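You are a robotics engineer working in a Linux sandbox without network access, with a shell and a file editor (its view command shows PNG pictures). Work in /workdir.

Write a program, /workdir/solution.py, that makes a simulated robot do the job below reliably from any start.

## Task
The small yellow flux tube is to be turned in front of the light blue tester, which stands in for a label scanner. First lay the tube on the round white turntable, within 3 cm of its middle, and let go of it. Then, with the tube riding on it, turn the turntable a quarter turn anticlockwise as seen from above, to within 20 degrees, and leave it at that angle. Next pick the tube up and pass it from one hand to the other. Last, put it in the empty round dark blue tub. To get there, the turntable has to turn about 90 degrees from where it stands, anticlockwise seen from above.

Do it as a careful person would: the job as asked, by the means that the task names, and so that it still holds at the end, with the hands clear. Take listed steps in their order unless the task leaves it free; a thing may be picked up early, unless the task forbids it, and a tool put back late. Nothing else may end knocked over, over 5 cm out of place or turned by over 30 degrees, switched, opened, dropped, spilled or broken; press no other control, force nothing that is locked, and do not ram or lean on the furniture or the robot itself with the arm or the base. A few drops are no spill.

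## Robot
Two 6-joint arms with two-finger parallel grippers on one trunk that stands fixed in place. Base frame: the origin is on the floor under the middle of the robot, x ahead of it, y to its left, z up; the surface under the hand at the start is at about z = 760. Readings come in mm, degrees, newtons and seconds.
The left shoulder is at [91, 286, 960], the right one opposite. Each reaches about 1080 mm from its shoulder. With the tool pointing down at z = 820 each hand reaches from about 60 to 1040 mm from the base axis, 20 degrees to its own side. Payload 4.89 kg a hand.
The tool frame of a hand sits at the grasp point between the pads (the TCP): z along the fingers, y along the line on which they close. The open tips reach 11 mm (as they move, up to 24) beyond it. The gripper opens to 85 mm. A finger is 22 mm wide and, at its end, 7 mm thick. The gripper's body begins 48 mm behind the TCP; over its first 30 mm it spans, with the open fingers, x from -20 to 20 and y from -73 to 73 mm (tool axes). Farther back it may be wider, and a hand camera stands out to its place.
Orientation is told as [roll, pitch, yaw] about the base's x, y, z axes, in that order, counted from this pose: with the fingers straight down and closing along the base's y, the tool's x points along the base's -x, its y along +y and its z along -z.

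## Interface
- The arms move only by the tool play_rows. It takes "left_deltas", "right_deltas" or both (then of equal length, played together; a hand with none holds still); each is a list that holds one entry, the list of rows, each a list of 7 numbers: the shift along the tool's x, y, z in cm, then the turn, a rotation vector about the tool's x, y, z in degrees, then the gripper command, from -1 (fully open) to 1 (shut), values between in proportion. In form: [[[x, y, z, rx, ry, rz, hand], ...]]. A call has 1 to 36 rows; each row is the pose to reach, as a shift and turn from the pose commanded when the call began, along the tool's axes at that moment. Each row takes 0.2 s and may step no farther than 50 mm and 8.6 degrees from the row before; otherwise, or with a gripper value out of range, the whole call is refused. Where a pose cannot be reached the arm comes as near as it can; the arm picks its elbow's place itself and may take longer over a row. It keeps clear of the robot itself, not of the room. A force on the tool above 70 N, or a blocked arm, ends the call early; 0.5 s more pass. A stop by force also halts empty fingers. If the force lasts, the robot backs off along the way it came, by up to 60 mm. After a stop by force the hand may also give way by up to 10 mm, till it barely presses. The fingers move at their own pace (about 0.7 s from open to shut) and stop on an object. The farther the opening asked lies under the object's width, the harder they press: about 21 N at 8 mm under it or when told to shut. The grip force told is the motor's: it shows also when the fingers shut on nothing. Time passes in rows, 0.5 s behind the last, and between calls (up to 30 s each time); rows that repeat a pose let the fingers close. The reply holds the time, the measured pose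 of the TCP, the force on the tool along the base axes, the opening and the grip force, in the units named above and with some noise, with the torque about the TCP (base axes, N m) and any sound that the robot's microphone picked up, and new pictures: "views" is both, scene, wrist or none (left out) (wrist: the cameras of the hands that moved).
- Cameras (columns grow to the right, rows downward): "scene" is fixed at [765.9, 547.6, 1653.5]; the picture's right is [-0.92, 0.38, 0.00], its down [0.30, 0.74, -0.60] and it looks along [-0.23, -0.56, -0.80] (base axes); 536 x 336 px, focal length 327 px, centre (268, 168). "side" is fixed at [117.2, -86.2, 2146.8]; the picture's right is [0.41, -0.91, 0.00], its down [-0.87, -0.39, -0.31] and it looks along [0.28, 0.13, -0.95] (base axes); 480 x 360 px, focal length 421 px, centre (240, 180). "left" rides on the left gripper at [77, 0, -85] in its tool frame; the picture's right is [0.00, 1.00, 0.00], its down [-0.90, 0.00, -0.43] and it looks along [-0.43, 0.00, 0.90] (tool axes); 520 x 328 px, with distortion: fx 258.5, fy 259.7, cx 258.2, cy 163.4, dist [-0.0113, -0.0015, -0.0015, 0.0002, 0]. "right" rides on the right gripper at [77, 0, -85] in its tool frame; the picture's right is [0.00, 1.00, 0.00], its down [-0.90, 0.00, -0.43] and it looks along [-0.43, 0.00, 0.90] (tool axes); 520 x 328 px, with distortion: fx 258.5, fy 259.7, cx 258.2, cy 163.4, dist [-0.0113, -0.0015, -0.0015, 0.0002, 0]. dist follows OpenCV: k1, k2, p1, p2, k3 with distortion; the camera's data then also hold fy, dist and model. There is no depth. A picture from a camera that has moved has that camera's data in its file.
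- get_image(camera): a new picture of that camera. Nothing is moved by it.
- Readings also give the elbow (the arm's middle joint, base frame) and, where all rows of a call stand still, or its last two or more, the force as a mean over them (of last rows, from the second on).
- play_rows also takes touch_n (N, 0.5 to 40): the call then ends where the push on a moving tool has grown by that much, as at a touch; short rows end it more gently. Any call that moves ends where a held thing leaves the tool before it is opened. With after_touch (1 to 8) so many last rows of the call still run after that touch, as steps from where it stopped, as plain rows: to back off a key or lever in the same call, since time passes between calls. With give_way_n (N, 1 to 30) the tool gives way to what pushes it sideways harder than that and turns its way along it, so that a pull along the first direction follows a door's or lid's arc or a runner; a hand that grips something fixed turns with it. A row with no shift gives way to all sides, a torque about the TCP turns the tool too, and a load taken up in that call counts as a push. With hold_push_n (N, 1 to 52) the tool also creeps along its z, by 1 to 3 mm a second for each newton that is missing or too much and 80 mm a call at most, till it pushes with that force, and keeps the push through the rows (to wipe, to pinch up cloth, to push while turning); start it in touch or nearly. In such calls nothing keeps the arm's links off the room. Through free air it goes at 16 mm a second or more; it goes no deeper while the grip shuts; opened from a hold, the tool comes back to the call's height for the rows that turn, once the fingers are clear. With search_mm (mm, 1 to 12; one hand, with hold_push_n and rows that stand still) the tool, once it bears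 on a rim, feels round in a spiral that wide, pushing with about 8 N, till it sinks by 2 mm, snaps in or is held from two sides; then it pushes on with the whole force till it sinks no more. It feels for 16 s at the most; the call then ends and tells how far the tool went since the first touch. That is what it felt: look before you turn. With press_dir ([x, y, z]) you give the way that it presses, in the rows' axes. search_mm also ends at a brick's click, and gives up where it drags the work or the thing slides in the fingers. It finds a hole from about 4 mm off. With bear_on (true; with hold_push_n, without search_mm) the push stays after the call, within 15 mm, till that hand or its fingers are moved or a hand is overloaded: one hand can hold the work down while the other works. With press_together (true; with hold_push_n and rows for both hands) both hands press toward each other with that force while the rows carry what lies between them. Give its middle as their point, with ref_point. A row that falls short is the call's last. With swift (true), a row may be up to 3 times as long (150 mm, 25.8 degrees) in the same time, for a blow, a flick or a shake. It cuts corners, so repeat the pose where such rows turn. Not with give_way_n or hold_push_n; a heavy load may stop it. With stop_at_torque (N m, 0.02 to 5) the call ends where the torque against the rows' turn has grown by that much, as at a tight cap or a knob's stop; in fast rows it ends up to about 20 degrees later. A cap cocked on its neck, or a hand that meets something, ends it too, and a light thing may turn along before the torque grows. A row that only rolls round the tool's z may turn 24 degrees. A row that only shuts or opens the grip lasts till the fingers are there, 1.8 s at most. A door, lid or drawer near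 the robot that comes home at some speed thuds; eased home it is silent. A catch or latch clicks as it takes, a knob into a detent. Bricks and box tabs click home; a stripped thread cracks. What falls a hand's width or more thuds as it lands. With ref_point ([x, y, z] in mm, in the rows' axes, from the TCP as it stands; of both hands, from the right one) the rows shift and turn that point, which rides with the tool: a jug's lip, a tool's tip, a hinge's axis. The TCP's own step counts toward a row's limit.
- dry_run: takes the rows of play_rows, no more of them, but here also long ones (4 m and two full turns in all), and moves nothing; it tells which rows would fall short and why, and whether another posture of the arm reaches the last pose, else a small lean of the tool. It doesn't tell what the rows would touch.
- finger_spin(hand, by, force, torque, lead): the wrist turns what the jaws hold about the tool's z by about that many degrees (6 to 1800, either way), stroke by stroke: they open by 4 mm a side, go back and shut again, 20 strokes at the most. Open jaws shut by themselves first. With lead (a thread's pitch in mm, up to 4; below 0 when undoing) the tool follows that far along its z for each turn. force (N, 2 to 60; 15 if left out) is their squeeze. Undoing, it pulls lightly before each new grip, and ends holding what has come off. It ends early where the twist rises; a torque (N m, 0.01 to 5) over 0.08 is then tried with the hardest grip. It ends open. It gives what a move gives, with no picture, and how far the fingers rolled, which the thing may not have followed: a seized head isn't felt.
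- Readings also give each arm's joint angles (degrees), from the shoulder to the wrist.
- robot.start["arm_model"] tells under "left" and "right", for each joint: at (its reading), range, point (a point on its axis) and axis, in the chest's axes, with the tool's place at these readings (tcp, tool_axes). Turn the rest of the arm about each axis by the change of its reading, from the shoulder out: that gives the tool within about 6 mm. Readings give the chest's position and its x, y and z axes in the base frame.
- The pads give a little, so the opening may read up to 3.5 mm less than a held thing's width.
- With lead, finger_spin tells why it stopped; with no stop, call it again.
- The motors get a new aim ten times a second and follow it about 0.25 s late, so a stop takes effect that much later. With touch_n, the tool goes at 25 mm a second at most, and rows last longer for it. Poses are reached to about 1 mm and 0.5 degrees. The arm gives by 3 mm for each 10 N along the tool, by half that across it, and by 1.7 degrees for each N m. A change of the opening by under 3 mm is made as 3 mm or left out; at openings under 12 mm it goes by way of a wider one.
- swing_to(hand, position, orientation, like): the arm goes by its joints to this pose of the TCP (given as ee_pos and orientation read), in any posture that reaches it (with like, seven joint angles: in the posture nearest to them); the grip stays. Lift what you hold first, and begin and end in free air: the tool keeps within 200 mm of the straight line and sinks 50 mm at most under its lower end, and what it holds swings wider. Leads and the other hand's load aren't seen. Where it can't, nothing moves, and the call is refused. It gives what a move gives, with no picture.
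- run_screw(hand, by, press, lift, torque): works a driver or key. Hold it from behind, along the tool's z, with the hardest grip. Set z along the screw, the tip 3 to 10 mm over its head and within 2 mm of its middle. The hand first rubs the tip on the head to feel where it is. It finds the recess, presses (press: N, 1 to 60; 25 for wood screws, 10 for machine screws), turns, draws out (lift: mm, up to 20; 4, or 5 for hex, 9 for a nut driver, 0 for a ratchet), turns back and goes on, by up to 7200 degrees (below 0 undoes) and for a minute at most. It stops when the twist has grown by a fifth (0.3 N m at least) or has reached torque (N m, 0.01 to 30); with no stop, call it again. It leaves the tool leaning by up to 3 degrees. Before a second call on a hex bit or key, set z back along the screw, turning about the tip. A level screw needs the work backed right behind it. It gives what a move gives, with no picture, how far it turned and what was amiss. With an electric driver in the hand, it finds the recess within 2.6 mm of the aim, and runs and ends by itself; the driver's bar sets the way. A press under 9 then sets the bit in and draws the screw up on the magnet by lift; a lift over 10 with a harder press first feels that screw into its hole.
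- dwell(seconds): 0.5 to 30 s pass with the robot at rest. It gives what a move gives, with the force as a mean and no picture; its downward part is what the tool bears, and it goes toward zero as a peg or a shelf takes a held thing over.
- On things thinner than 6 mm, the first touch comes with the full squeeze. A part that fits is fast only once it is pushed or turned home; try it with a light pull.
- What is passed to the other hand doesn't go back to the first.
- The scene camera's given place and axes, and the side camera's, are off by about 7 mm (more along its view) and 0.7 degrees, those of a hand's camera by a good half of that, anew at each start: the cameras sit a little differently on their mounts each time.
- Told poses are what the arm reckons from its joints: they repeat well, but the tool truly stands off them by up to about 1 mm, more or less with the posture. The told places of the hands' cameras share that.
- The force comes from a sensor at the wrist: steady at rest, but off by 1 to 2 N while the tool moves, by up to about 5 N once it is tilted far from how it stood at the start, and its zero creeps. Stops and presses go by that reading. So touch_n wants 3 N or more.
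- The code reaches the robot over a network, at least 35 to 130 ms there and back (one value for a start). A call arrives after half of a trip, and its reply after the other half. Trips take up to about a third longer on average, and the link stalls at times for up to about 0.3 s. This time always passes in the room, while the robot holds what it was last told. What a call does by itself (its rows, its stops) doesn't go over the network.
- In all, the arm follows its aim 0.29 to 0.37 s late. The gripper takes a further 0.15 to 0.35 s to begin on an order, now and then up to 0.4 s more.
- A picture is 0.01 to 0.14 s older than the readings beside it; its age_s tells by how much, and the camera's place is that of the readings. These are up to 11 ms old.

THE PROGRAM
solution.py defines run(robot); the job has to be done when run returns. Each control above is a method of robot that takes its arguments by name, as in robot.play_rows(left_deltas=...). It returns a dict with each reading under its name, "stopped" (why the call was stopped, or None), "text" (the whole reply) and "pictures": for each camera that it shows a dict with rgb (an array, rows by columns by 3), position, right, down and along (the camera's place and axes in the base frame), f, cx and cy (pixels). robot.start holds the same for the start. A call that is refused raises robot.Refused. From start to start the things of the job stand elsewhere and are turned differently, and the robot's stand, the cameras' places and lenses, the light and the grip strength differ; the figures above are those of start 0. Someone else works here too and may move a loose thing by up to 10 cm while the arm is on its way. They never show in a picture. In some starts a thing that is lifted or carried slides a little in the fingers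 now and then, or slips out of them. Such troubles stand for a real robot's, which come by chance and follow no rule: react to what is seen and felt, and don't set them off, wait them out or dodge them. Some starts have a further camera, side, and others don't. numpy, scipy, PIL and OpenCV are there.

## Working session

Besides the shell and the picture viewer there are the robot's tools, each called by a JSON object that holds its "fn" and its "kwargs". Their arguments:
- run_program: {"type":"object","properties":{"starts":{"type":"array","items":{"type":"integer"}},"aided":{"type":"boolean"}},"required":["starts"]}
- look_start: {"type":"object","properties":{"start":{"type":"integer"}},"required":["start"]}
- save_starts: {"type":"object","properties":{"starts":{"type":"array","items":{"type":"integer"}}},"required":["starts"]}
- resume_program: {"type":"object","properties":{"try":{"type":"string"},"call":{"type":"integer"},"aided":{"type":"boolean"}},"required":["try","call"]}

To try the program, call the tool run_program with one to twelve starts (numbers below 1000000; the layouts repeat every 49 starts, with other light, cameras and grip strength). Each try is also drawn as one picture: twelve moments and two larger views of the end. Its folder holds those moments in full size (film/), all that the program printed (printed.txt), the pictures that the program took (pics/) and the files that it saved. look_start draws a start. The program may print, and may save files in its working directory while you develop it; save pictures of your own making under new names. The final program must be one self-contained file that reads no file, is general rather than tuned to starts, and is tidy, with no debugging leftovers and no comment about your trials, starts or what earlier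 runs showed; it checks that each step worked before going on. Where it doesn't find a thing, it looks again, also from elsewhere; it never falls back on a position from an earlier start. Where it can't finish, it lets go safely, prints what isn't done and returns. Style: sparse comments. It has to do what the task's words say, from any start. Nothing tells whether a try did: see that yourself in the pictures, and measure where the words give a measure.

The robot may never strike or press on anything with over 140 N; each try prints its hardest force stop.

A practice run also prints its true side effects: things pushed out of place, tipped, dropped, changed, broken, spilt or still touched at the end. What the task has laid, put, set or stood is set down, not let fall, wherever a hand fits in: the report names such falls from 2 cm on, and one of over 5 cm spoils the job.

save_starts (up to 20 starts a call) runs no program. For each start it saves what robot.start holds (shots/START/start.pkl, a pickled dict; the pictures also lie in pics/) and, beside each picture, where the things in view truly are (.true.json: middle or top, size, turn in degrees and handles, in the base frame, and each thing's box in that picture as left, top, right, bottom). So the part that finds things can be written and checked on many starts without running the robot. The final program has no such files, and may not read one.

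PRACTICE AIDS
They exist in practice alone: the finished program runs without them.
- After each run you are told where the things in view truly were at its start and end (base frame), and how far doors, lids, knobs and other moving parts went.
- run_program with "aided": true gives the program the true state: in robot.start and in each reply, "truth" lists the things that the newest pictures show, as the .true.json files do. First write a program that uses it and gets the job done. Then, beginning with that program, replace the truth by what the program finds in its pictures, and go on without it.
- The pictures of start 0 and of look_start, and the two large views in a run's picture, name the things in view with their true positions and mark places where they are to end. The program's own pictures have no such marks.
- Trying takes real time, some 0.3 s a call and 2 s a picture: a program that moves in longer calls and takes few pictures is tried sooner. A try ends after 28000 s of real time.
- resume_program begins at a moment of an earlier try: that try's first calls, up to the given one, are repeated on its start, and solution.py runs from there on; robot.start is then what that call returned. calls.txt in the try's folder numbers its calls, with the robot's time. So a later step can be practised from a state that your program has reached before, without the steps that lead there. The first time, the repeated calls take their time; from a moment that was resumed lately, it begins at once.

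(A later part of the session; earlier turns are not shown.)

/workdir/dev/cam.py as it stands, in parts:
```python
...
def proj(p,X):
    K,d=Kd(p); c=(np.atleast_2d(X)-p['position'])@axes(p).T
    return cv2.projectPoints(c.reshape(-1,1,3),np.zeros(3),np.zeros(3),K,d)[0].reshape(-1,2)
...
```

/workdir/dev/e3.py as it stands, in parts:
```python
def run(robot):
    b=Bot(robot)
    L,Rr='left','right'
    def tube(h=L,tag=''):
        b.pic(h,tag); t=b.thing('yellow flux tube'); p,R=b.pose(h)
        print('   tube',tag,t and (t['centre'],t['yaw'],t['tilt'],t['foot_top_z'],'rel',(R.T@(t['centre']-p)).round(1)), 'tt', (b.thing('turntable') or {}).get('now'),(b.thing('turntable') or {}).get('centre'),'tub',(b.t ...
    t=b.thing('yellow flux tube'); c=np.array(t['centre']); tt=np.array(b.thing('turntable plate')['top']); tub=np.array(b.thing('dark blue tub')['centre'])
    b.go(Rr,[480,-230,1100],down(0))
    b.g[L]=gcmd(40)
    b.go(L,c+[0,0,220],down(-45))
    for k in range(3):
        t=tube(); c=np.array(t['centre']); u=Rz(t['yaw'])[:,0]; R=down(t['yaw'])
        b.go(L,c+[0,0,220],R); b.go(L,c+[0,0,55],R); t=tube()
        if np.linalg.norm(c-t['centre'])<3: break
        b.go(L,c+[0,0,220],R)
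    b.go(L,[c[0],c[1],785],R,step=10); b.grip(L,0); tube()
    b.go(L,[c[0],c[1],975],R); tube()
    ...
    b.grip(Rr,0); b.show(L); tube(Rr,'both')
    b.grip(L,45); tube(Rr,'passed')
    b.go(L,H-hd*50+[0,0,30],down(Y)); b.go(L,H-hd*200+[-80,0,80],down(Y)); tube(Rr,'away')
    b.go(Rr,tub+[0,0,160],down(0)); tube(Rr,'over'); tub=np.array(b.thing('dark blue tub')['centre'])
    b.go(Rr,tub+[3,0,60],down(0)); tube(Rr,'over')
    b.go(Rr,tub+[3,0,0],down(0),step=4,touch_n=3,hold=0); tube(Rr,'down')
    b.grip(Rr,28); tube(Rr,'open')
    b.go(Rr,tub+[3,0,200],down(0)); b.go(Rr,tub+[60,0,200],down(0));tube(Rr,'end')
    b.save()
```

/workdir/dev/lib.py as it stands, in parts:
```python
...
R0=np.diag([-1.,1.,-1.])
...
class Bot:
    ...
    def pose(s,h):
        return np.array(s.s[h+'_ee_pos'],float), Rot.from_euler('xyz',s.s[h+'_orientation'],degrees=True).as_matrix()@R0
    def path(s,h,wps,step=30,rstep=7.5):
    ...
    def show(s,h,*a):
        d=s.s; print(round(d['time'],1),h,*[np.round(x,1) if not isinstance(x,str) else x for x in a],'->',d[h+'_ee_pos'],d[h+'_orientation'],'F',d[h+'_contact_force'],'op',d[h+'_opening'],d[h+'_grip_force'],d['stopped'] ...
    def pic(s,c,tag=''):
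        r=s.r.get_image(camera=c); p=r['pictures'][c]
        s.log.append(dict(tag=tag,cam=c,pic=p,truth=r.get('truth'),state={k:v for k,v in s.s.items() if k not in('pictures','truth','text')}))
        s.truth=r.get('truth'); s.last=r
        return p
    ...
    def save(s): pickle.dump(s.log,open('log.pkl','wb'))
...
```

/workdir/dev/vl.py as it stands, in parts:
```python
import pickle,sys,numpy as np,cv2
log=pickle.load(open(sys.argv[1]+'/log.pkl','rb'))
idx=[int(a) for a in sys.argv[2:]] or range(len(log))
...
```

View /workdir/dev/v.png

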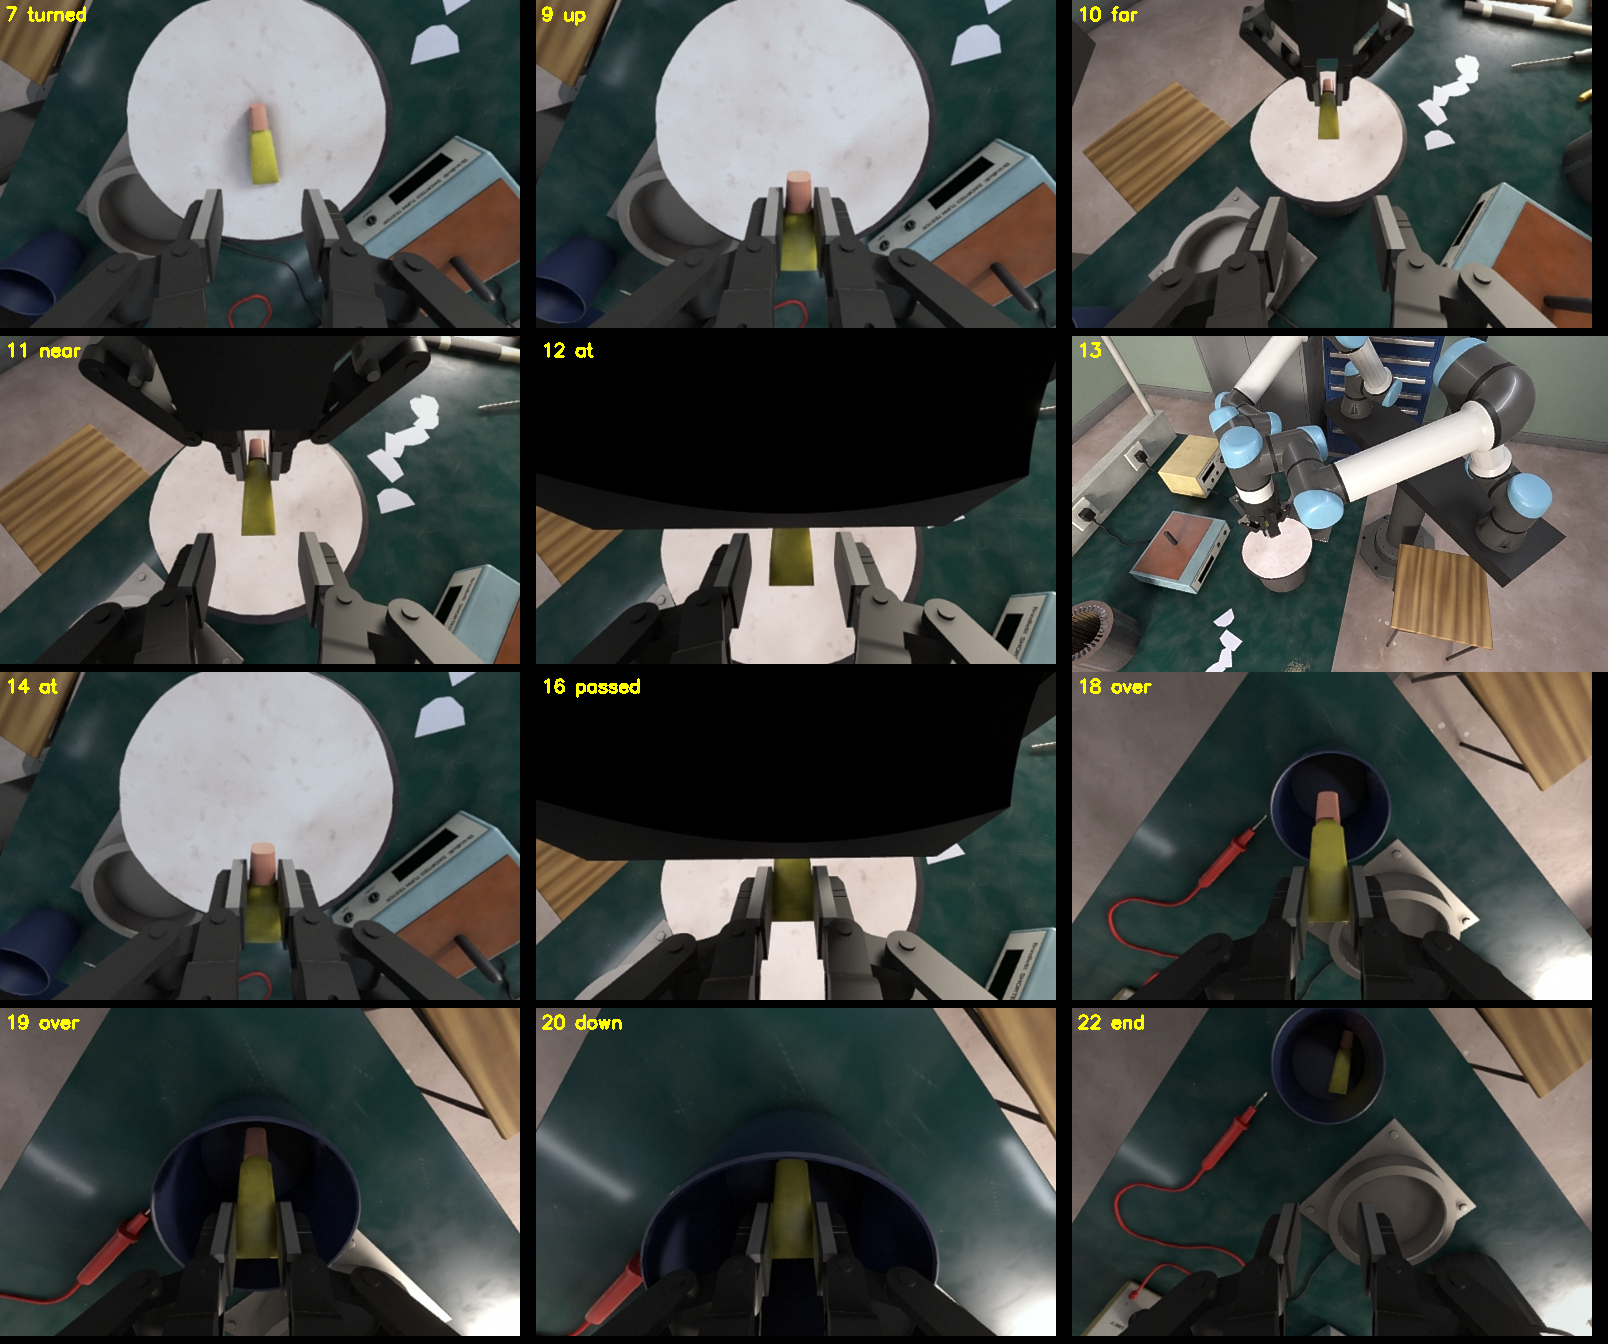

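```bash
cd /workdir; sed -i 's/beta=40/beta=33/' dev/e3.py; python3 - <<'E'
s=open('dev/e3.py').read()
s=s.replace("def run(robot):\n    b=Bot(robot)","def run(robot):\n    b=Bot(robot)\n    import io,contextlib\n    buf=io.StringIO()\n    try:\n        with contextlib.redirect_stdout(buf): job(b)\n    except Exception as e: print(repr(e))\n    open('out.txt','w').write(buf.getvalue()); b.save()\ndef job(b):")
s=s.replace("    b.save()\n","")
open('dev/e3.py','w').write(s)
E
cat dev/lib.py dev/e3.py > solution.py
```

```text
(no output)
```

{"fn": "run_program", "kwargs": {"starts": [2,5,6,7,9,10,12,13], "aided": true}}

```text
start 2: the program ran to its end; ended at 80 s after 58 calls; force stops 0; side effects: none; picture: runs/007_start2/film.png
truly, at the start (base frame, mm): yellow flux tube middle [857.0, 320.0, 767.0], turned -45.0 degrees; turntable plate top [792.0, 57.0, 912.0], turned -135.0 degrees; turntable middle [792.0, 57.0, 906.0], turned to 0.0 degrees (shut 0.0, open 360.0); dark blue tub middle [401.0, -159.0, 803.0], turned -148.0 degrees; red test probe middle [503.0, -290.0, 769.0], turned 135.0 degrees; unwound stator core middle [792.0, 57.0, 825.0], turned -135.0 degrees; earth lead middle [800.0, -252.0, 766.0]
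truly, at the end (base frame, mm): yellow flux tube middle [405.0, -165.0, 771.0], turned -173.0 degrees; turntable plate top [792.0, 57.0, 912.0], turned -40.0 degrees; turntable middle [792.0, 57.0, 906.0], turned to 95.2 degrees (shut 0.0, open 360.0); dark blue tub middle [401.0, -159.0, 803.0], turned -148.0 degrees; red test probe middle [503.0, -290.0, 769.0], turned 135.0 degrees; unwound stator core middle [792.0, 57.0, 825.0], turned -135.0 degrees; probe lead middle [683.0, -409.0, 764.0]; earth lead middle [800.0, -252.0, 766.0]; phase insulation paper middle [1015.0, 171.0, 760.0], its own corners [[1015.0, 203.0, 760.0], [987.0, 192.0, 760.0], [1014.0, 138.0, 760.0], [1035.0, 170.0, 760.0]], 100% lying open; phase insulation paper middle [1038.0, 207.0, 760.0], its own corners [[1033.0, 237.0, 760.0], [1017.0, 186.0, 761.0], [1042.0, 183.0, 760.0], [1059.0, 209.0, 761.0]], 100% lying open; phase insulation paper middle [1008.0, 107.0, 760.0], its own corners [[1014.0, 127.0, 760.0], [981.0, 87.0, 760.0], [981.0, 87.0, 760.0], [1038.0, 97.0, 760.0]], 100% lying open
truly, parts that move: turntable turns from 0 (shut) to 360 (open) degrees: 0 at the start, 0 to 95.2 on the way, 95.2 at the end; coil tester power key slides from 0 (shut) to 2 (open) mm: -0 at the start, -0 to -0 on the way, -0 at the end; coil tester test key slides from 0 (shut) to 2 (open) mm: -0 at the start, -0 to -0 on the way, -0 at the end; high voltage key slides from 0 (shut) to 2 (open) mm: -0 at the start, -0 to -0 on the way, -0 at the end; test voltage dial turns from 0 (shut) to 100 (open) degrees: 0 at the start, 0 to 0 on the way, 0 at the end

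start 5: the program ran to its end; ended at 78 s after 58 calls; force stops 0; side effects: none; picture: runs/007_start5/film.png
truly, at the start (base frame, mm): yellow flux tube middle [793.0, 395.0, 767.0], turned -45.0 degrees; turntable plate top [721.0, 127.0, 912.0], turned -135.0 degrees; turntable middle [721.0, 127.0, 906.0], turned to 0.0 degrees (shut 0.0, open 360.0); dark blue tub middle [329.0, -63.0, 803.0], turned -77.0 degrees; turntable base middle [721.0, 127.0, 895.0], turned -135.0 degrees; unwound stator core middle [721.0, 127.0, 825.0], turned -135.0 degrees; red test probe middle [432.0, -219.0, 769.0], turned 135.0 degrees
truly, at the end (base frame, mm): yellow flux tube middle [333.0, -68.0, 771.0], turned 179.0 degrees; turntable plate top [721.0, 127.0, 912.0], turned -39.0 degrees; turntable middle [721.0, 127.0, 906.0], turned to 96.1 degrees (shut 0.0, open 360.0); dark blue tub middle [329.0, -63.0, 803.0], turned -77.0 degrees; red test probe middle [432.0, -219.0, 769.0], turned 135.0 degrees; unwound stator core middle [721.0, 127.0, 825.0], turned -135.0 degrees; probe lead middle [612.0, -339.0, 764.0]; earth lead middle [729.0, -182.0, 766.0]; phase insulation paper middle [944.0, 242.0, 760.0], its own corners [[944.0, 274.0, 760.0], [916.0, 262.0, 760.0], [943.0, 208.0, 760.0], [964.0, 241.0, 760.0]], 100% lying open; phase insulation paper middle [968.0, 278.0, 760.0], its own corners [[963.0, 307.0, 760.0], [946.0, 257.0, 761.0], [971.0, 254.0, 760.0], [988.0, 280.0, 761.0]], 100% lying open; phase insulation paper middle [937.0, 178.0, 760.0], its own corners [[943.0, 198.0, 760.0], [910.0, 158.0, 760.0], [910.0, 158.0, 760.0], [967.0, 167.0, 760.0]], 100% lying open
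truly, parts that move: turntable turns from 0 (shut) to 360 (open) degrees: 0 at the start, -0.2 to 96.1 on the way, 96.1 at the end; test voltage dial turns from 0 (shut) to 100 (open) degrees: 0 at the start, 0 to 0 on the way, 0 at the end; high voltage key slides from 0 (shut) to 2 (open) mm: -0 at the start, -0 to -0 on the way, -0 at the end; coil tester power key slides from 0 (shut) to 2 (open) mm: -0 at the start, -0 to -0 on the way, -0 at the end; coil tester test key slides from 0 (shut) to 2 (open) mm: -0 at the start, -0 to -0 on the way, -0 at the end; insulation tester power key slides from 0 (shut) to 2 (open) mm: -0 at the start, -0 to -0 on the way, -0 at the end

start 6: the program ran to its end; ended at 82 s after 63 calls; force stops 0; side effects: none; picture: runs/007_start6/film.png
truly, at the start (base frame, mm): yellow flux tube middle [733.0, 337.0, 767.0], turned -45.0 degrees; turntable plate top [757.0, 92.0, 912.0], turned -135.0 degrees; turntable middle [757.0, 92.0, 906.0], turned to 0.0 degrees (shut 0.0, open 360.0); dark blue tub middle [360.0, -63.0, 803.0], turned 116.0 degrees
truly, at the end (base frame, mm): yellow flux tube middle [363.0, -69.0, 769.0], turned 174.0 degrees; turntable plate top [757.0, 92.0, 912.0], turned -39.0 degrees; turntable middle [757.0, 92.0, 906.0], turned to 95.7 degrees (shut 0.0, open 360.0); dark blue tub middle [360.0, -63.0, 803.0], turned 116.0 degrees; red test probe middle [467.0, -254.0, 769.0], turned 135.0 degrees; unwound stator core middle [757.0, 92.0, 825.0], turned -135.0 degrees; phase insulation paper middle [979.0, 207.0, 760.0], its own corners [[979.0, 238.0, 760.0], [952.0, 227.0, 760.0], [978.0, 173.0, 760.0], [999.0, 205.0, 760.0]], 100% lying open; earth lead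 middle [764.0, -217.0, 766.0]; phase insulation paper middle [1003.0, 243.0, 760.0], its own corners [[998.0, 272.0, 760.0], [982.0, 221.0, 761.0], [1006.0, 218.0, 760.0], [1023.0, 244.0, 761.0]], 100% lying open; phase insulation paper middle [972.0, 142.0, 760.0], its own corners [[979.0, 163.0, 760.0], [945.0, 122.0, 760.0], [945.0, 122.0, 760.0], [1002.0, 132.0, 760.0]], 100% lying open
truly, parts that move: turntable turns from 0 (shut) to 360 (open) degrees: 0 at the start, -0.1 to 95.7 on the way, 95.7 at the end; test voltage dial turns from 0 (shut) to 100 (open) degrees: 0 at the start, 0 to 0 on the way, 0 at the end; coil tester power key slides from 0 (shut) to 2 (open) mm: -0 at the start, -0 to -0 on the way, -0 at the end; coil tester test key slides from 0 (shut) to 2 (open) mm: -0 at the start, -0 to -0 on the way, -0 at the end; high voltage key slides from 0 (shut) to 2 (open) mm: -0 at the start, -0 to -0 on the way, -0 at the end

start 7: the program ran to its end; ended at 86 s after 58 calls; force stops 0; side effects: none; picture: runs/007_start7/film.png
truly, at the start (base frame, mm): yellow flux tube middle [848.0, 410.0, 767.0], turned -45.0 degrees; turntable plate top [792.0, 127.0, 912.0], turned -135.0 degrees; turntable middle [792.0, 127.0, 906.0], turned to 0.0 degrees (shut 0.0, open 360.0); dark blue tub middle [420.0, -38.0, 803.0], turned -120.0 degrees; red test probe middle [503.0, -219.0, 769.0], turned 135.0 degrees; turntable base middle [792.0, 127.0, 895.0], turned -135.0 degrees; earth lead middle [800.0, -182.0, 766.0]; probe lead middle [683.0, -339.0, 764.0]; unwound stator core middle [792.0, 127.0, 825.0], turned -135.0 degrees
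truly, at the end (base frame, mm): yellow flux tube middle [421.0, -37.0, 771.0], turned 176.0 degrees; turntable plate top [792.0, 127.0, 912.0], turned -38.0 degrees; turntable middle [792.0, 127.0, 906.0], turned to 96.8 degrees (shut 0.0, open 360.0); dark blue tub middle [420.0, -39.0, 803.0], turned -121.0 degrees; red test probe middle [503.0, -219.0, 769.0], turned 135.0 degrees; unwound stator core middle [792.0, 127.0, 825.0], turned -135.0 degrees; earth lead middle [800.0, -182.0, 766.0]; probe lead middle [683.0, -339.0, 764.0]; phase insulation paper middle [1015.0, 242.0, 760.0], its own corners [[1015.0, 274.0, 760.0], [987.0, 262.0, 760.0], [1014.0, 208.0, 760.0], [1035.0, 241.0, 760.0]], 100% lying open; phase insulation paper middle [1038.0, 278.0, 760.0], its own corners [[1033.0, 308.0, 760.0], [1017.0, 257.0, 761.0], [1042.0, 254.0, 760.0], [1059.0, 280.0, 761.0]], 100% lying open; phase insulation paper middle [1008.0, 178.0, 760.0], its own corners [[1014.0, 198.0, 760.0], [981.0, 158.0, 760.0], [981.0, 158.0, 760.0], [1038.0, 167.0, 760.0]], 100% lying open
truly, parts that move: turntable turns from 0 (shut) to 360 (open) degrees: 0 at the start, 0 to 96.8 on the way, 96.8 at the end; coil tester power key slides from 0 (shut) to 2 (open) mm: -0 at the start, -0 to -0 on the way, -0 at the end; coil tester test key slides from 0 (shut) to 2 (open) mm: -0 at the start, -0 to -0 on the way, -0 at the end; test voltage dial turns from 0 (shut) to 100 (open) degrees: 0 at the start, 0 to 0 on the way, 0 at the end

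start 9: the program ran to its end; ended at 84 s after 63 calls; force stops 0; side effects: none; picture: runs/007_start9/film.png
truly, at the start (base frame, mm): yellow flux tube middle [859.0, 295.0, 767.0], turned -45.0 degrees; turntable plate top [792.0, 57.0, 912.0], turned -135.0 degrees; turntable middle [792.0, 57.0, 906.0], turned to 0.0 degrees (shut 0.0, open 360.0); dark blue tub middle [407.0, -105.0, 803.0], turned 23.0 degrees; turntable base middle [792.0, 57.0, 895.0], turned -135.0 degrees; red test probe middle [503.0, -290.0, 769.0], turned 135.0 degrees; unwound stator core middle [792.0, 57.0, 825.0], turned -135.0 degrees; earth lead middle [800.0, -252.0, 766.0]
truly, at the end (base frame, mm): yellow flux tube middle [409.0, -111.0, 771.0], turned -179.0 degrees; turntable plate top [792.0, 57.0, 912.0], turned -40.0 degrees; turntable middle [792.0, 57.0, 906.0], turned to 95.4 degrees (shut 0.0, open 360.0); dark blue tub middle [407.0, -105.0, 803.0], turned 23.0 degrees; red test probe middle [503.0, -290.0, 769.0], turned 135.0 degrees; unwound stator core middle [792.0, 57.0, 825.0], turned -135.0 degrees; earth lead middle [800.0, -252.0, 766.0]; phase insulation paper middle [1015.0, 171.0, 760.0], its own corners [[1015.0, 203.0, 760.0], [987.0, 192.0, 760.0], [1014.0, 138.0, 760.0], [1035.0, 170.0, 760.0]], 100% lying open; probe lead middle [683.0, -409.0, 764.0]; phase insulation paper middle [1038.0, 207.0, 760.0], its own corners [[1033.0, 237.0, 760.0], [1017.0, 186.0, 761.0], [1042.0, 183.0, 760.0], [1059.0, 209.0, 761.0]], 100% lying open; phase insulation paper middle [1008.0, 107.0, 760.0], its own corners [[1014.0, 127.0, 760.0], [981.0, 87.0, 760.0], [981.0, 87.0, 760.0], [1038.0, 97.0, 760.0]], 100% lying open
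truly, parts that move: turntable turns from 0 (shut) to 360 (open) degrees: 0 at the start, 0 to 95.4 on the way, 95.4 at the end; coil tester power key slides from 0 (shut) to 2 (open) mm: -0 at the start, -0 to -0 on the way, -0 at the end; coil tester test key slides from 0 (shut) to 2 (open) mm: -0 at the start, -0 to -0 on the way, -0 at the end; insulation tester power key slides from 0 (shut) to 2 (open) mm: -0 at the start, -0 to -0 on the way, -0 at the end; high voltage key slides from 0 (shut) to 2 (open) mm: -0 at the start, -0 to -0 on the way, -0 at the end; test voltage dial turns from 0 (shut) to 100 (open) degrees: 0 at the start, 0 to 0 on the way, 0 at the end

start 10: the program ran to its end; ended at 78 s after 58 calls; force stops 0; side effects: none; picture: runs/007_start10/film.png
truly, at the start (base frame, mm): yellow flux tube middle [752.0, 381.0, 767.0], turned -45.0 degrees; turntable plate top [757.0, 163.0, 912.0], turned -135.0 degrees; turntable middle [757.0, 163.0, 906.0], turned to 0.0 degrees (shut 0.0, open 360.0); dark blue tub middle [351.0, -14.0, 803.0], turned -71.0 degrees; red test probe middle [467.0, -184.0, 769.0], turned 135.0 degrees; earth lead middle [764.0, -146.0, 766.0]; unwound stator core middle [757.0, 163.0, 825.0], turned -135.0 degrees; probe lead middle [648.0, -303.0, 764.0]; coil tester test key middle [871.0, -48.0, 796.0], slid to -0.0 (shut 0.0, open 2.0); coil tester power key middle [905.0, -14.0, 796.0], slid to -0.0 (shut 0.0, open 2.0); test voltage dial middle [757.0, -368.0, 820.0], turned to 0.0 degrees (shut 0.0, open 100.0)
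truly, at the end (base frame, mm): yellow flux tube middle [349.0, -22.0, 769.0], turned 172.0 degrees; turntable plate top [757.0, 163.0, 912.0], turned -40.0 degrees; turntable middle [757.0, 163.0, 906.0], turned to 95.5 degrees (shut 0.0, open 360.0); dark blue tub middle [351.0, -14.0, 803.0], turned -71.0 degrees; red test probe middle [467.0, -184.0, 769.0], turned 135.0 degrees; unwound stator core middle [757.0, 163.0, 825.0], turned -135.0 degrees; phase insulation paper middle [979.0, 277.0, 760.0], its own corners [[979.0, 309.0, 760.0], [952.0, 298.0, 760.0], [978.0, 244.0, 760.0], [999.0, 276.0, 760.0]], 100% lying open; probe lead middle [648.0, -303.0, 764.0]; earth lead middle [764.0, -146.0, 766.0]; phase insulation paper middle [1003.0, 313.0, 760.0], its own corners [[998.0, 343.0, 760.0], [982.0, 292.0, 761.0], [1006.0, 289.0, 760.0], [1023.0, 315.0, 761.0]], 100% lying open; phase insulation paper middle [972.0, 213.0, 760.0], its own corners [[979.0, 233.0, 760.0], [945.0, 193.0, 760.0], [945.0, 193.0, 760.0], [1002.0, 203.0, 760.0]], 100% lying open
truly, parts that move: turntable turns from 0 (shut) to 360 (open) degrees: 0 at the start, -0.2 to 95.5 on the way, 95.5 at the end; coil tester test key slides from 0 (shut) to 2 (open) mm: -0 at the start, -0 to -0 on the way, -0 at the end; coil tester power key slides from 0 (shut) to 2 (open) mm: -0 at the start, -0 to -0 on the way, -0 at the end; test voltage dial turns from 0 (shut) to 100 (open) degrees: 0 at the start, 0 to 0 on the way, 0 at the end; high voltage key slides from 0 (shut) to 2 (open) mm: -0 at the start, -0 to -0 on the way, -0 at the end

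start 12: the program ran to its end; ended at 80 s after 58 calls; force stops 0; side effects: none; picture: runs/007_start12/film.png
truly, at the start (base frame, mm): yellow flux tube middle [915.0, 252.0, 767.0], turned -45.0 degrees; turntable plate top [792.0, 57.0, 912.0], turned -135.0 degrees; turntable middle [792.0, 57.0, 906.0], turned to 0.0 degrees (shut 0.0, open 360.0); dark blue tub middle [424.0, -99.0, 803.0], turned 152.0 degrees; red test probe middle [503.0, -290.0, 769.0], turned 135.0 degrees; unwound stator core middle [792.0, 57.0, 825.0], turned -135.0 degrees; earth lead middle [800.0, -252.0, 766.0]; probe lead middle [683.0, -410.0, 764.0]
truly, at the end (base frame, mm): yellow flux tube middle [430.0, -105.0, 773.0], turned 169.0 degrees; turntable plate top [792.0, 57.0, 912.0], turned -40.0 degrees; turntable middle [792.0, 57.0, 906.0], turned to 94.9 degrees (shut 0.0, open 360.0); dark blue tub middle [424.0, -99.0, 803.0], turned 152.0 degrees; red test probe middle [503.0, -290.0, 769.0], turned 135.0 degrees; unwound stator core middle [792.0, 57.0, 825.0], turned -135.0 degrees; earth lead middle [800.0, -252.0, 766.0]; phase insulation paper middle [1015.0, 171.0, 760.0], its own corners [[1015.0, 203.0, 760.0], [987.0, 191.0, 760.0], [1014.0, 138.0, 760.0], [1035.0, 170.0, 760.0]], 100% lying open; probe lead middle [683.0, -410.0, 764.0]; phase insulation paper middle [1038.0, 207.0, 760.0], its own corners [[1033.0, 237.0, 760.0], [1017.0, 186.0, 761.0], [1042.0, 183.0, 760.0], [1059.0, 209.0, 761.0]], 100% lying open; phase insulation paper middle [1008.0, 107.0, 760.0], its own corners [[1014.0, 127.0, 760.0], [981.0, 87.0, 760.0], [981.0, 87.0, 760.0], [1038.0, 97.0, 760.0]], 100% lying open
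truly, parts that move: turntable turns from 0 (shut) to 360 (open) degrees: 0 at the start, -0.1 to 94.9 on the way, 94.9 at the end; coil tester power key slides from 0 (shut) to 2 (open) mm: -0 at the start, -0 to -0 on the way, -0 at the end; coil tester test key slides from 0 (shut) to 2 (open) mm: -0 at the start, -0 to -0 on the way, -0 at the end; test voltage dial turns from 0 (shut) to 100 (open) degrees: 0 at the start, 0 to 0 on the way, 0 at the end

start 13: the program ran to its end; ended at 80 s after 58 calls; force stops 0; side effects: none; picture: runs/007_start13/film.png
truly, at the start (base frame, mm): yellow flux tube middle [815.0, 356.0, 767.0], turned -45.0 degrees; turntable plate top [792.0, 127.0, 912.0], turned -135.0 degrees; turntable middle [792.0, 127.0, 906.0], turned to 0.0 degrees (shut 0.0, open 360.0); dark blue tub middle [407.0, -93.0, 803.0], turned -76.0 degrees; red test probe middle [503.0, -219.0, 769.0], turned 135.0 degrees; turntable base middle [792.0, 127.0, 895.0], turned -135.0 degrees; probe lead middle [683.0, -339.0, 764.0]; earth lead middle [800.0, -182.0, 766.0]; unwound stator core middle [792.0, 127.0, 825.0], turned -135.0 degrees; test voltage dial middle [792.0, -403.0, 820.0], turned to 0.0 degrees (shut 0.0, open 100.0)
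truly, at the end (base frame, mm): yellow flux tube middle [409.0, -99.0, 771.0], turned -179.0 degrees; turntable plate top [792.0, 127.0, 912.0], turned -38.0 degrees; turntable middle [792.0, 127.0, 906.0], turned to 96.8 degrees (shut 0.0, open 360.0); dark blue tub middle [407.0, -93.0, 803.0], turned -76.0 degrees; red test probe middle [503.0, -219.0, 769.0], turned 135.0 degrees; unwound stator core middle [792.0, 127.0, 825.0], turned -135.0 degrees; probe lead middle [683.0, -339.0, 764.0]; earth lead middle [800.0, -182.0, 766.0]; phase insulation paper middle [1015.0, 242.0, 760.0], its own corners [[1015.0, 274.0, 760.0], [987.0, 262.0, 760.0], [1014.0, 208.0, 760.0], [1035.0, 241.0, 760.0]], 100% lying open; phase insulation paper middle [1038.0, 278.0, 760.0], its own corners [[1033.0, 308.0, 760.0], [1017.0, 257.0, 761.0], [1042.0, 254.0, 760.0], [1059.0, 280.0, 761.0]], 100% lying open; phase insulation paper middle [1008.0, 178.0, 760.0], its own corners [[1014.0, 198.0, 760.0], [981.0, 158.0, 760.0], [981.0, 158.0, 760.0], [1038.0, 167.0, 760.0]], 100% lying open
truly, parts that move: turntable turns from 0 (shut) to 360 (open) degrees: 0 at the start, -0.1 to 96.8 on the way, 96.8 at the end; test voltage dial turns from 0 (shut) to 100 (open) degrees: 0 at the start, 0 to 0 on the way, 0 at the end; coil tester power key slides from 0 (shut) to 2 (open) mm: -0 at the start, -0 to -0 on the way, -0 at the end; coil tester test key slides from 0 (shut) to 2 (open) mm: -0 at the start, -0 to -0 on the way, -0 at the end
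```

```bash
cd /workdir; cat > dev/rel.py <<'E'
import pickle,sys,numpy as np,glob
sys.path.insert(0,'dev')
from lib import *
for d in sys.argv[1:]:
    log=pickle.load(open(d+'/log.pkl','rb')); out=[]; last=None
    for e in log:
        h=e['cam']
        if h=='scene': continue
        t=next((x for x in e['truth'] if x['name']=='yellow flux tube'),None)
        if not t: continue
        st=e['state']; p=np.array(st[h+'_ee_pos']); R=Rot.from_euler('xyz',st[h+'_orientation'],degrees=True).as_matrix()@R0
        if 5<st[h+'_opening']<25 and st[h+'_grip_force']>5: out.append(f"{h[0]}{(R.T@(t['centre']-p)).round().astype(int).tolist()}t{t['tilt']}o{st[h+'_opening']:.0f}")
        elif t['centre'][2]<800 and (last is None or np.abs(np.array(last)-t['centre']).max()>3): out.append(f"lie{t['centre']}y{t['yaw']}t{t['tilt']}"); last=t['centre']
    print(d[-7:],' '.join(out).replace(', ',','))
E
python3 dev/rel.py runs/007*; grep -h "stopped" runs/007_start7/out.txt | cut -c1-160
```

```text
start10 lie[752.0,381.0,767.0]y-45.0t0 l[-1,0,18]t1o19 l[0,0,18]t1o19 l[0,0,18]t0o19 l[-15,-1,18]t0o17 l[-15,0,18]t1o17 l[-15,0,18]t1o17 r[9,-1,31]t1o21 r[9,-1,31]t1o21 r[9,-1,30]t0o21 r[10,0,31]t57o21 r[10,0,30]t57o21 r[10,0,29]t55o21 lie[349.0,-22.0,769.0]y172.0t169
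start12 lie[915.0,252.0,767.0]y-45.0t0 l[0,0,18]t0o19 l[0,0,19]t1o19 l[-1,0,19]t0o19 l[-15,0,18]t0o17 l[-15,0,18]t1o17 l[-14,0,18]t1o17 r[10,1,32]t1o21 r[10,0,31]t1o21 r[11,0,32]t1o21 r[9,0,31]t57o21 r[9,-1,31]t57o20 r[10,0,30]t54o20 lie[430.0,-105.0,773.0]y169.0t90
start13 lie[815.0,356.0,767.0]y-45.0t0 l[1,-1,18]t1o19 l[1,-1,18]t1o19 l[2,-1,18]t1o19 l[-14,0,18]t3o17 l[-15,-1,19]t3o17 l[-15,-1,19]t3o17 r[10,0,32]t2o21 r[11,0,33]t2o21 r[11,0,33]t2o21 r[10,0,32]t57o21 r[11,0,32]t57o21 r[12,0,30]t53o21 lie[409.0,-99.0,771.0]y-179.0t3
_start2 lie[857.0,320.0,767.0]y-45.0t0 l[0,0,18]t1o19 l[0,0,19]t0o19 l[0,0,19]t0o19 l[-16,0,18]t2o17 l[-15,0,19]t2o17 l[-16,0,20]t2o17 r[9,0,32]t2o21 r[9,-1,32]t1o21 r[9,0,31]t1o21 r[9,0,32]t57o21 r[9,0,32]t58o21 r[10,0,31]t55o21 lie[405.0,-165.0,771.0]y-173.0t3
_start5 lie[793.0,395.0,767.0]y-45.0t0 l[1,0,18]t2o19 l[0,0,18]t2o19 l[5,-1,16]t6o18 l[-16,0,18]t2o17 l[-16,0,19]t2o17 l[-16,0,19]t2o17 r[9,-1,32]t2o21 r[9,-1,32]t2o21 r[9,-1,32]t2o21 r[10,-1,32]t57o21 r[10,0,31]t57o21 r[10,-1,31]t55o21 lie[333.0,-68.0,771.0]y179.0t0
_start6 lie[733.0,337.0,767.0]y-45.0t0 lie[735.0,265.0,767.0]y-72.0t3 l[1,-1,18]t3o19 l[0,-1,18]t3o19 l[2,-1,18]t3o19 l[-15,-1,18]t3o17 l[-15,0,18]t3o17 l[-15,0,18]t3o17 r[9,1,32]t2o21 r[10,0,32]t2o21 r[10,0,32]t2o21 r[8,0,32]t57o21 r[8,1,32]t57o21 r[9,1,31]t54o21 lie[363.0,-69.0,769.0]y174.0t169
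_start7 lie[848.0,410.0,767.0]y-45.0t0 l[0,0,19]t0o19 l[0,0,19]t0o19 l[1,0,19]t0o19 l[-15,0,18]t3o17 l[-15,0,19]t3o17 l[-15,0,19]t3o17 r[9,0,32]t3o21 r[9,0,32]t3o21 r[9,0,31]t3o21 r[10,0,31]t57o21 r[9,0,32]t57o21 r[13,1,26]t43o21 lie[409.0,-37.0,791.0]y179.0t43 lie[421.0,-37.0,771.0]y176.0t3
_start9 lie[859.0,295.0,767.0]y-45.0t0 lie[800.0,281.0,767.0]y-59.0t3 l[0,0,19]t3o19 l[1,0,19]t4o19 l[0,0,19]t3o19 l[-15,0,19]t3o17 l[-15,0,19]t4o17 l[-15,0,19]t4o17 r[9,0,32]t4o21 r[9,0,32]t3o21 r[8,0,31]t3o21 r[9,0,32]t54o21 r[9,-1,32]t54o21 r[11,-1,30]t51o20 lie[409.0,-111.0,771.0]y-179.0t0
20.2 left go [792. 127. 927.] -> [792.0, 127.3, 937.1] [-0.1, 0.1, -4.8] F [-0.2, -0.3, 1.6] op 18.7 22.3 stopped in row 6 (left hand): the force on the tool ch
30.0 left go [801.7 187.8 927. ] -> [802.1, 187.8, 934.4] [0.0, -0.1, -94.9] F [-0.2, 0.3, 1.4] op 0.0 12.5 stopped in row 6 (left hand): the force on the tool 
75.5 right go [423. -38. 803.] -> [423.4, -38.0, 816.9] [0.1, 0.3, 0.0] F [-0.3, -0.4, 0.2] op 21.2 22.3 stopped in row 14 (right hand): the force on the tool c
```

```bash
cd /workdir; cat > dev/data.py <<'E'
import sys;sys.path.insert(0,'dev')
import pickle,glob,json,numpy as np
def starts():
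    for s in sorted(int(x.split('/')[1]) for x in glob.glob('shots/*')):
        d=pickle.load(open(f'shots/{s}/start.pkl','rb')); th={}
        for f in glob.glob(f'shots/{s}/pics/*.true.json'):
            for t in json.load(open(f))['things']: th[t['name']]=t
        yield s,d,th
def logs(pat):
    for r in sorted(glob.glob(pat)):
        try: log=pickle.load(open(r+'/log.pkl','rb'))
        except Exception: continue
        for i,e in enumerate(log):
            yield r[5:],i,e,{t['name']:t for t in (e.get('truth') or [])}
E
python3 - <<'E'
import sys;sys.path.insert(0,'dev')
from data import *; from cam import *
tiles=[]
def tile(p,c,size,lab):
    uv=proj(p,np.array(c,float))[0]; d=(np.array(c)-p['position'])@p['along']; h=max(8,size*p['f']/d)
    if not(0<uv[0]<p['rgb'].shape[1] and 0<uv[1]<p['rgb'].shape[0]): return
    im=cv2.resize(cv2.getRectSubPix(p['rgb'],(int(2*h),int(2*h)),tuple(map(float,uv))),(100,100),interpolation=cv2.INTER_CUBIC)
    cv2.putText(im,lab,(1,10),0,.35,(0,255,255),1); tiles.append(im)
for s,d,th in starts():
    for c in('scene','left'): tile(d['pictures'][c],th['yellow flux tube']['centre'],60,f'{s}{c[:2]}')
for r,i,e,th in logs('runs/007*'):
    if 'yellow flux tube' in th and (i in(0,1) or e['tag'] in('turned','near','end','up','away','down')): tile(e['pic'],th['yellow flux tube']['centre'],45,r[9:]+e['tag'])
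while len(tiles)%16: tiles.append(tiles[0]*0)
cv2.imwrite('dev/v.png',np.vstack([np.hstack(tiles[i:i+16]) for i in range(0,len(tiles),16)])[:,:,::-1])
E
```

```text
(no output)
```

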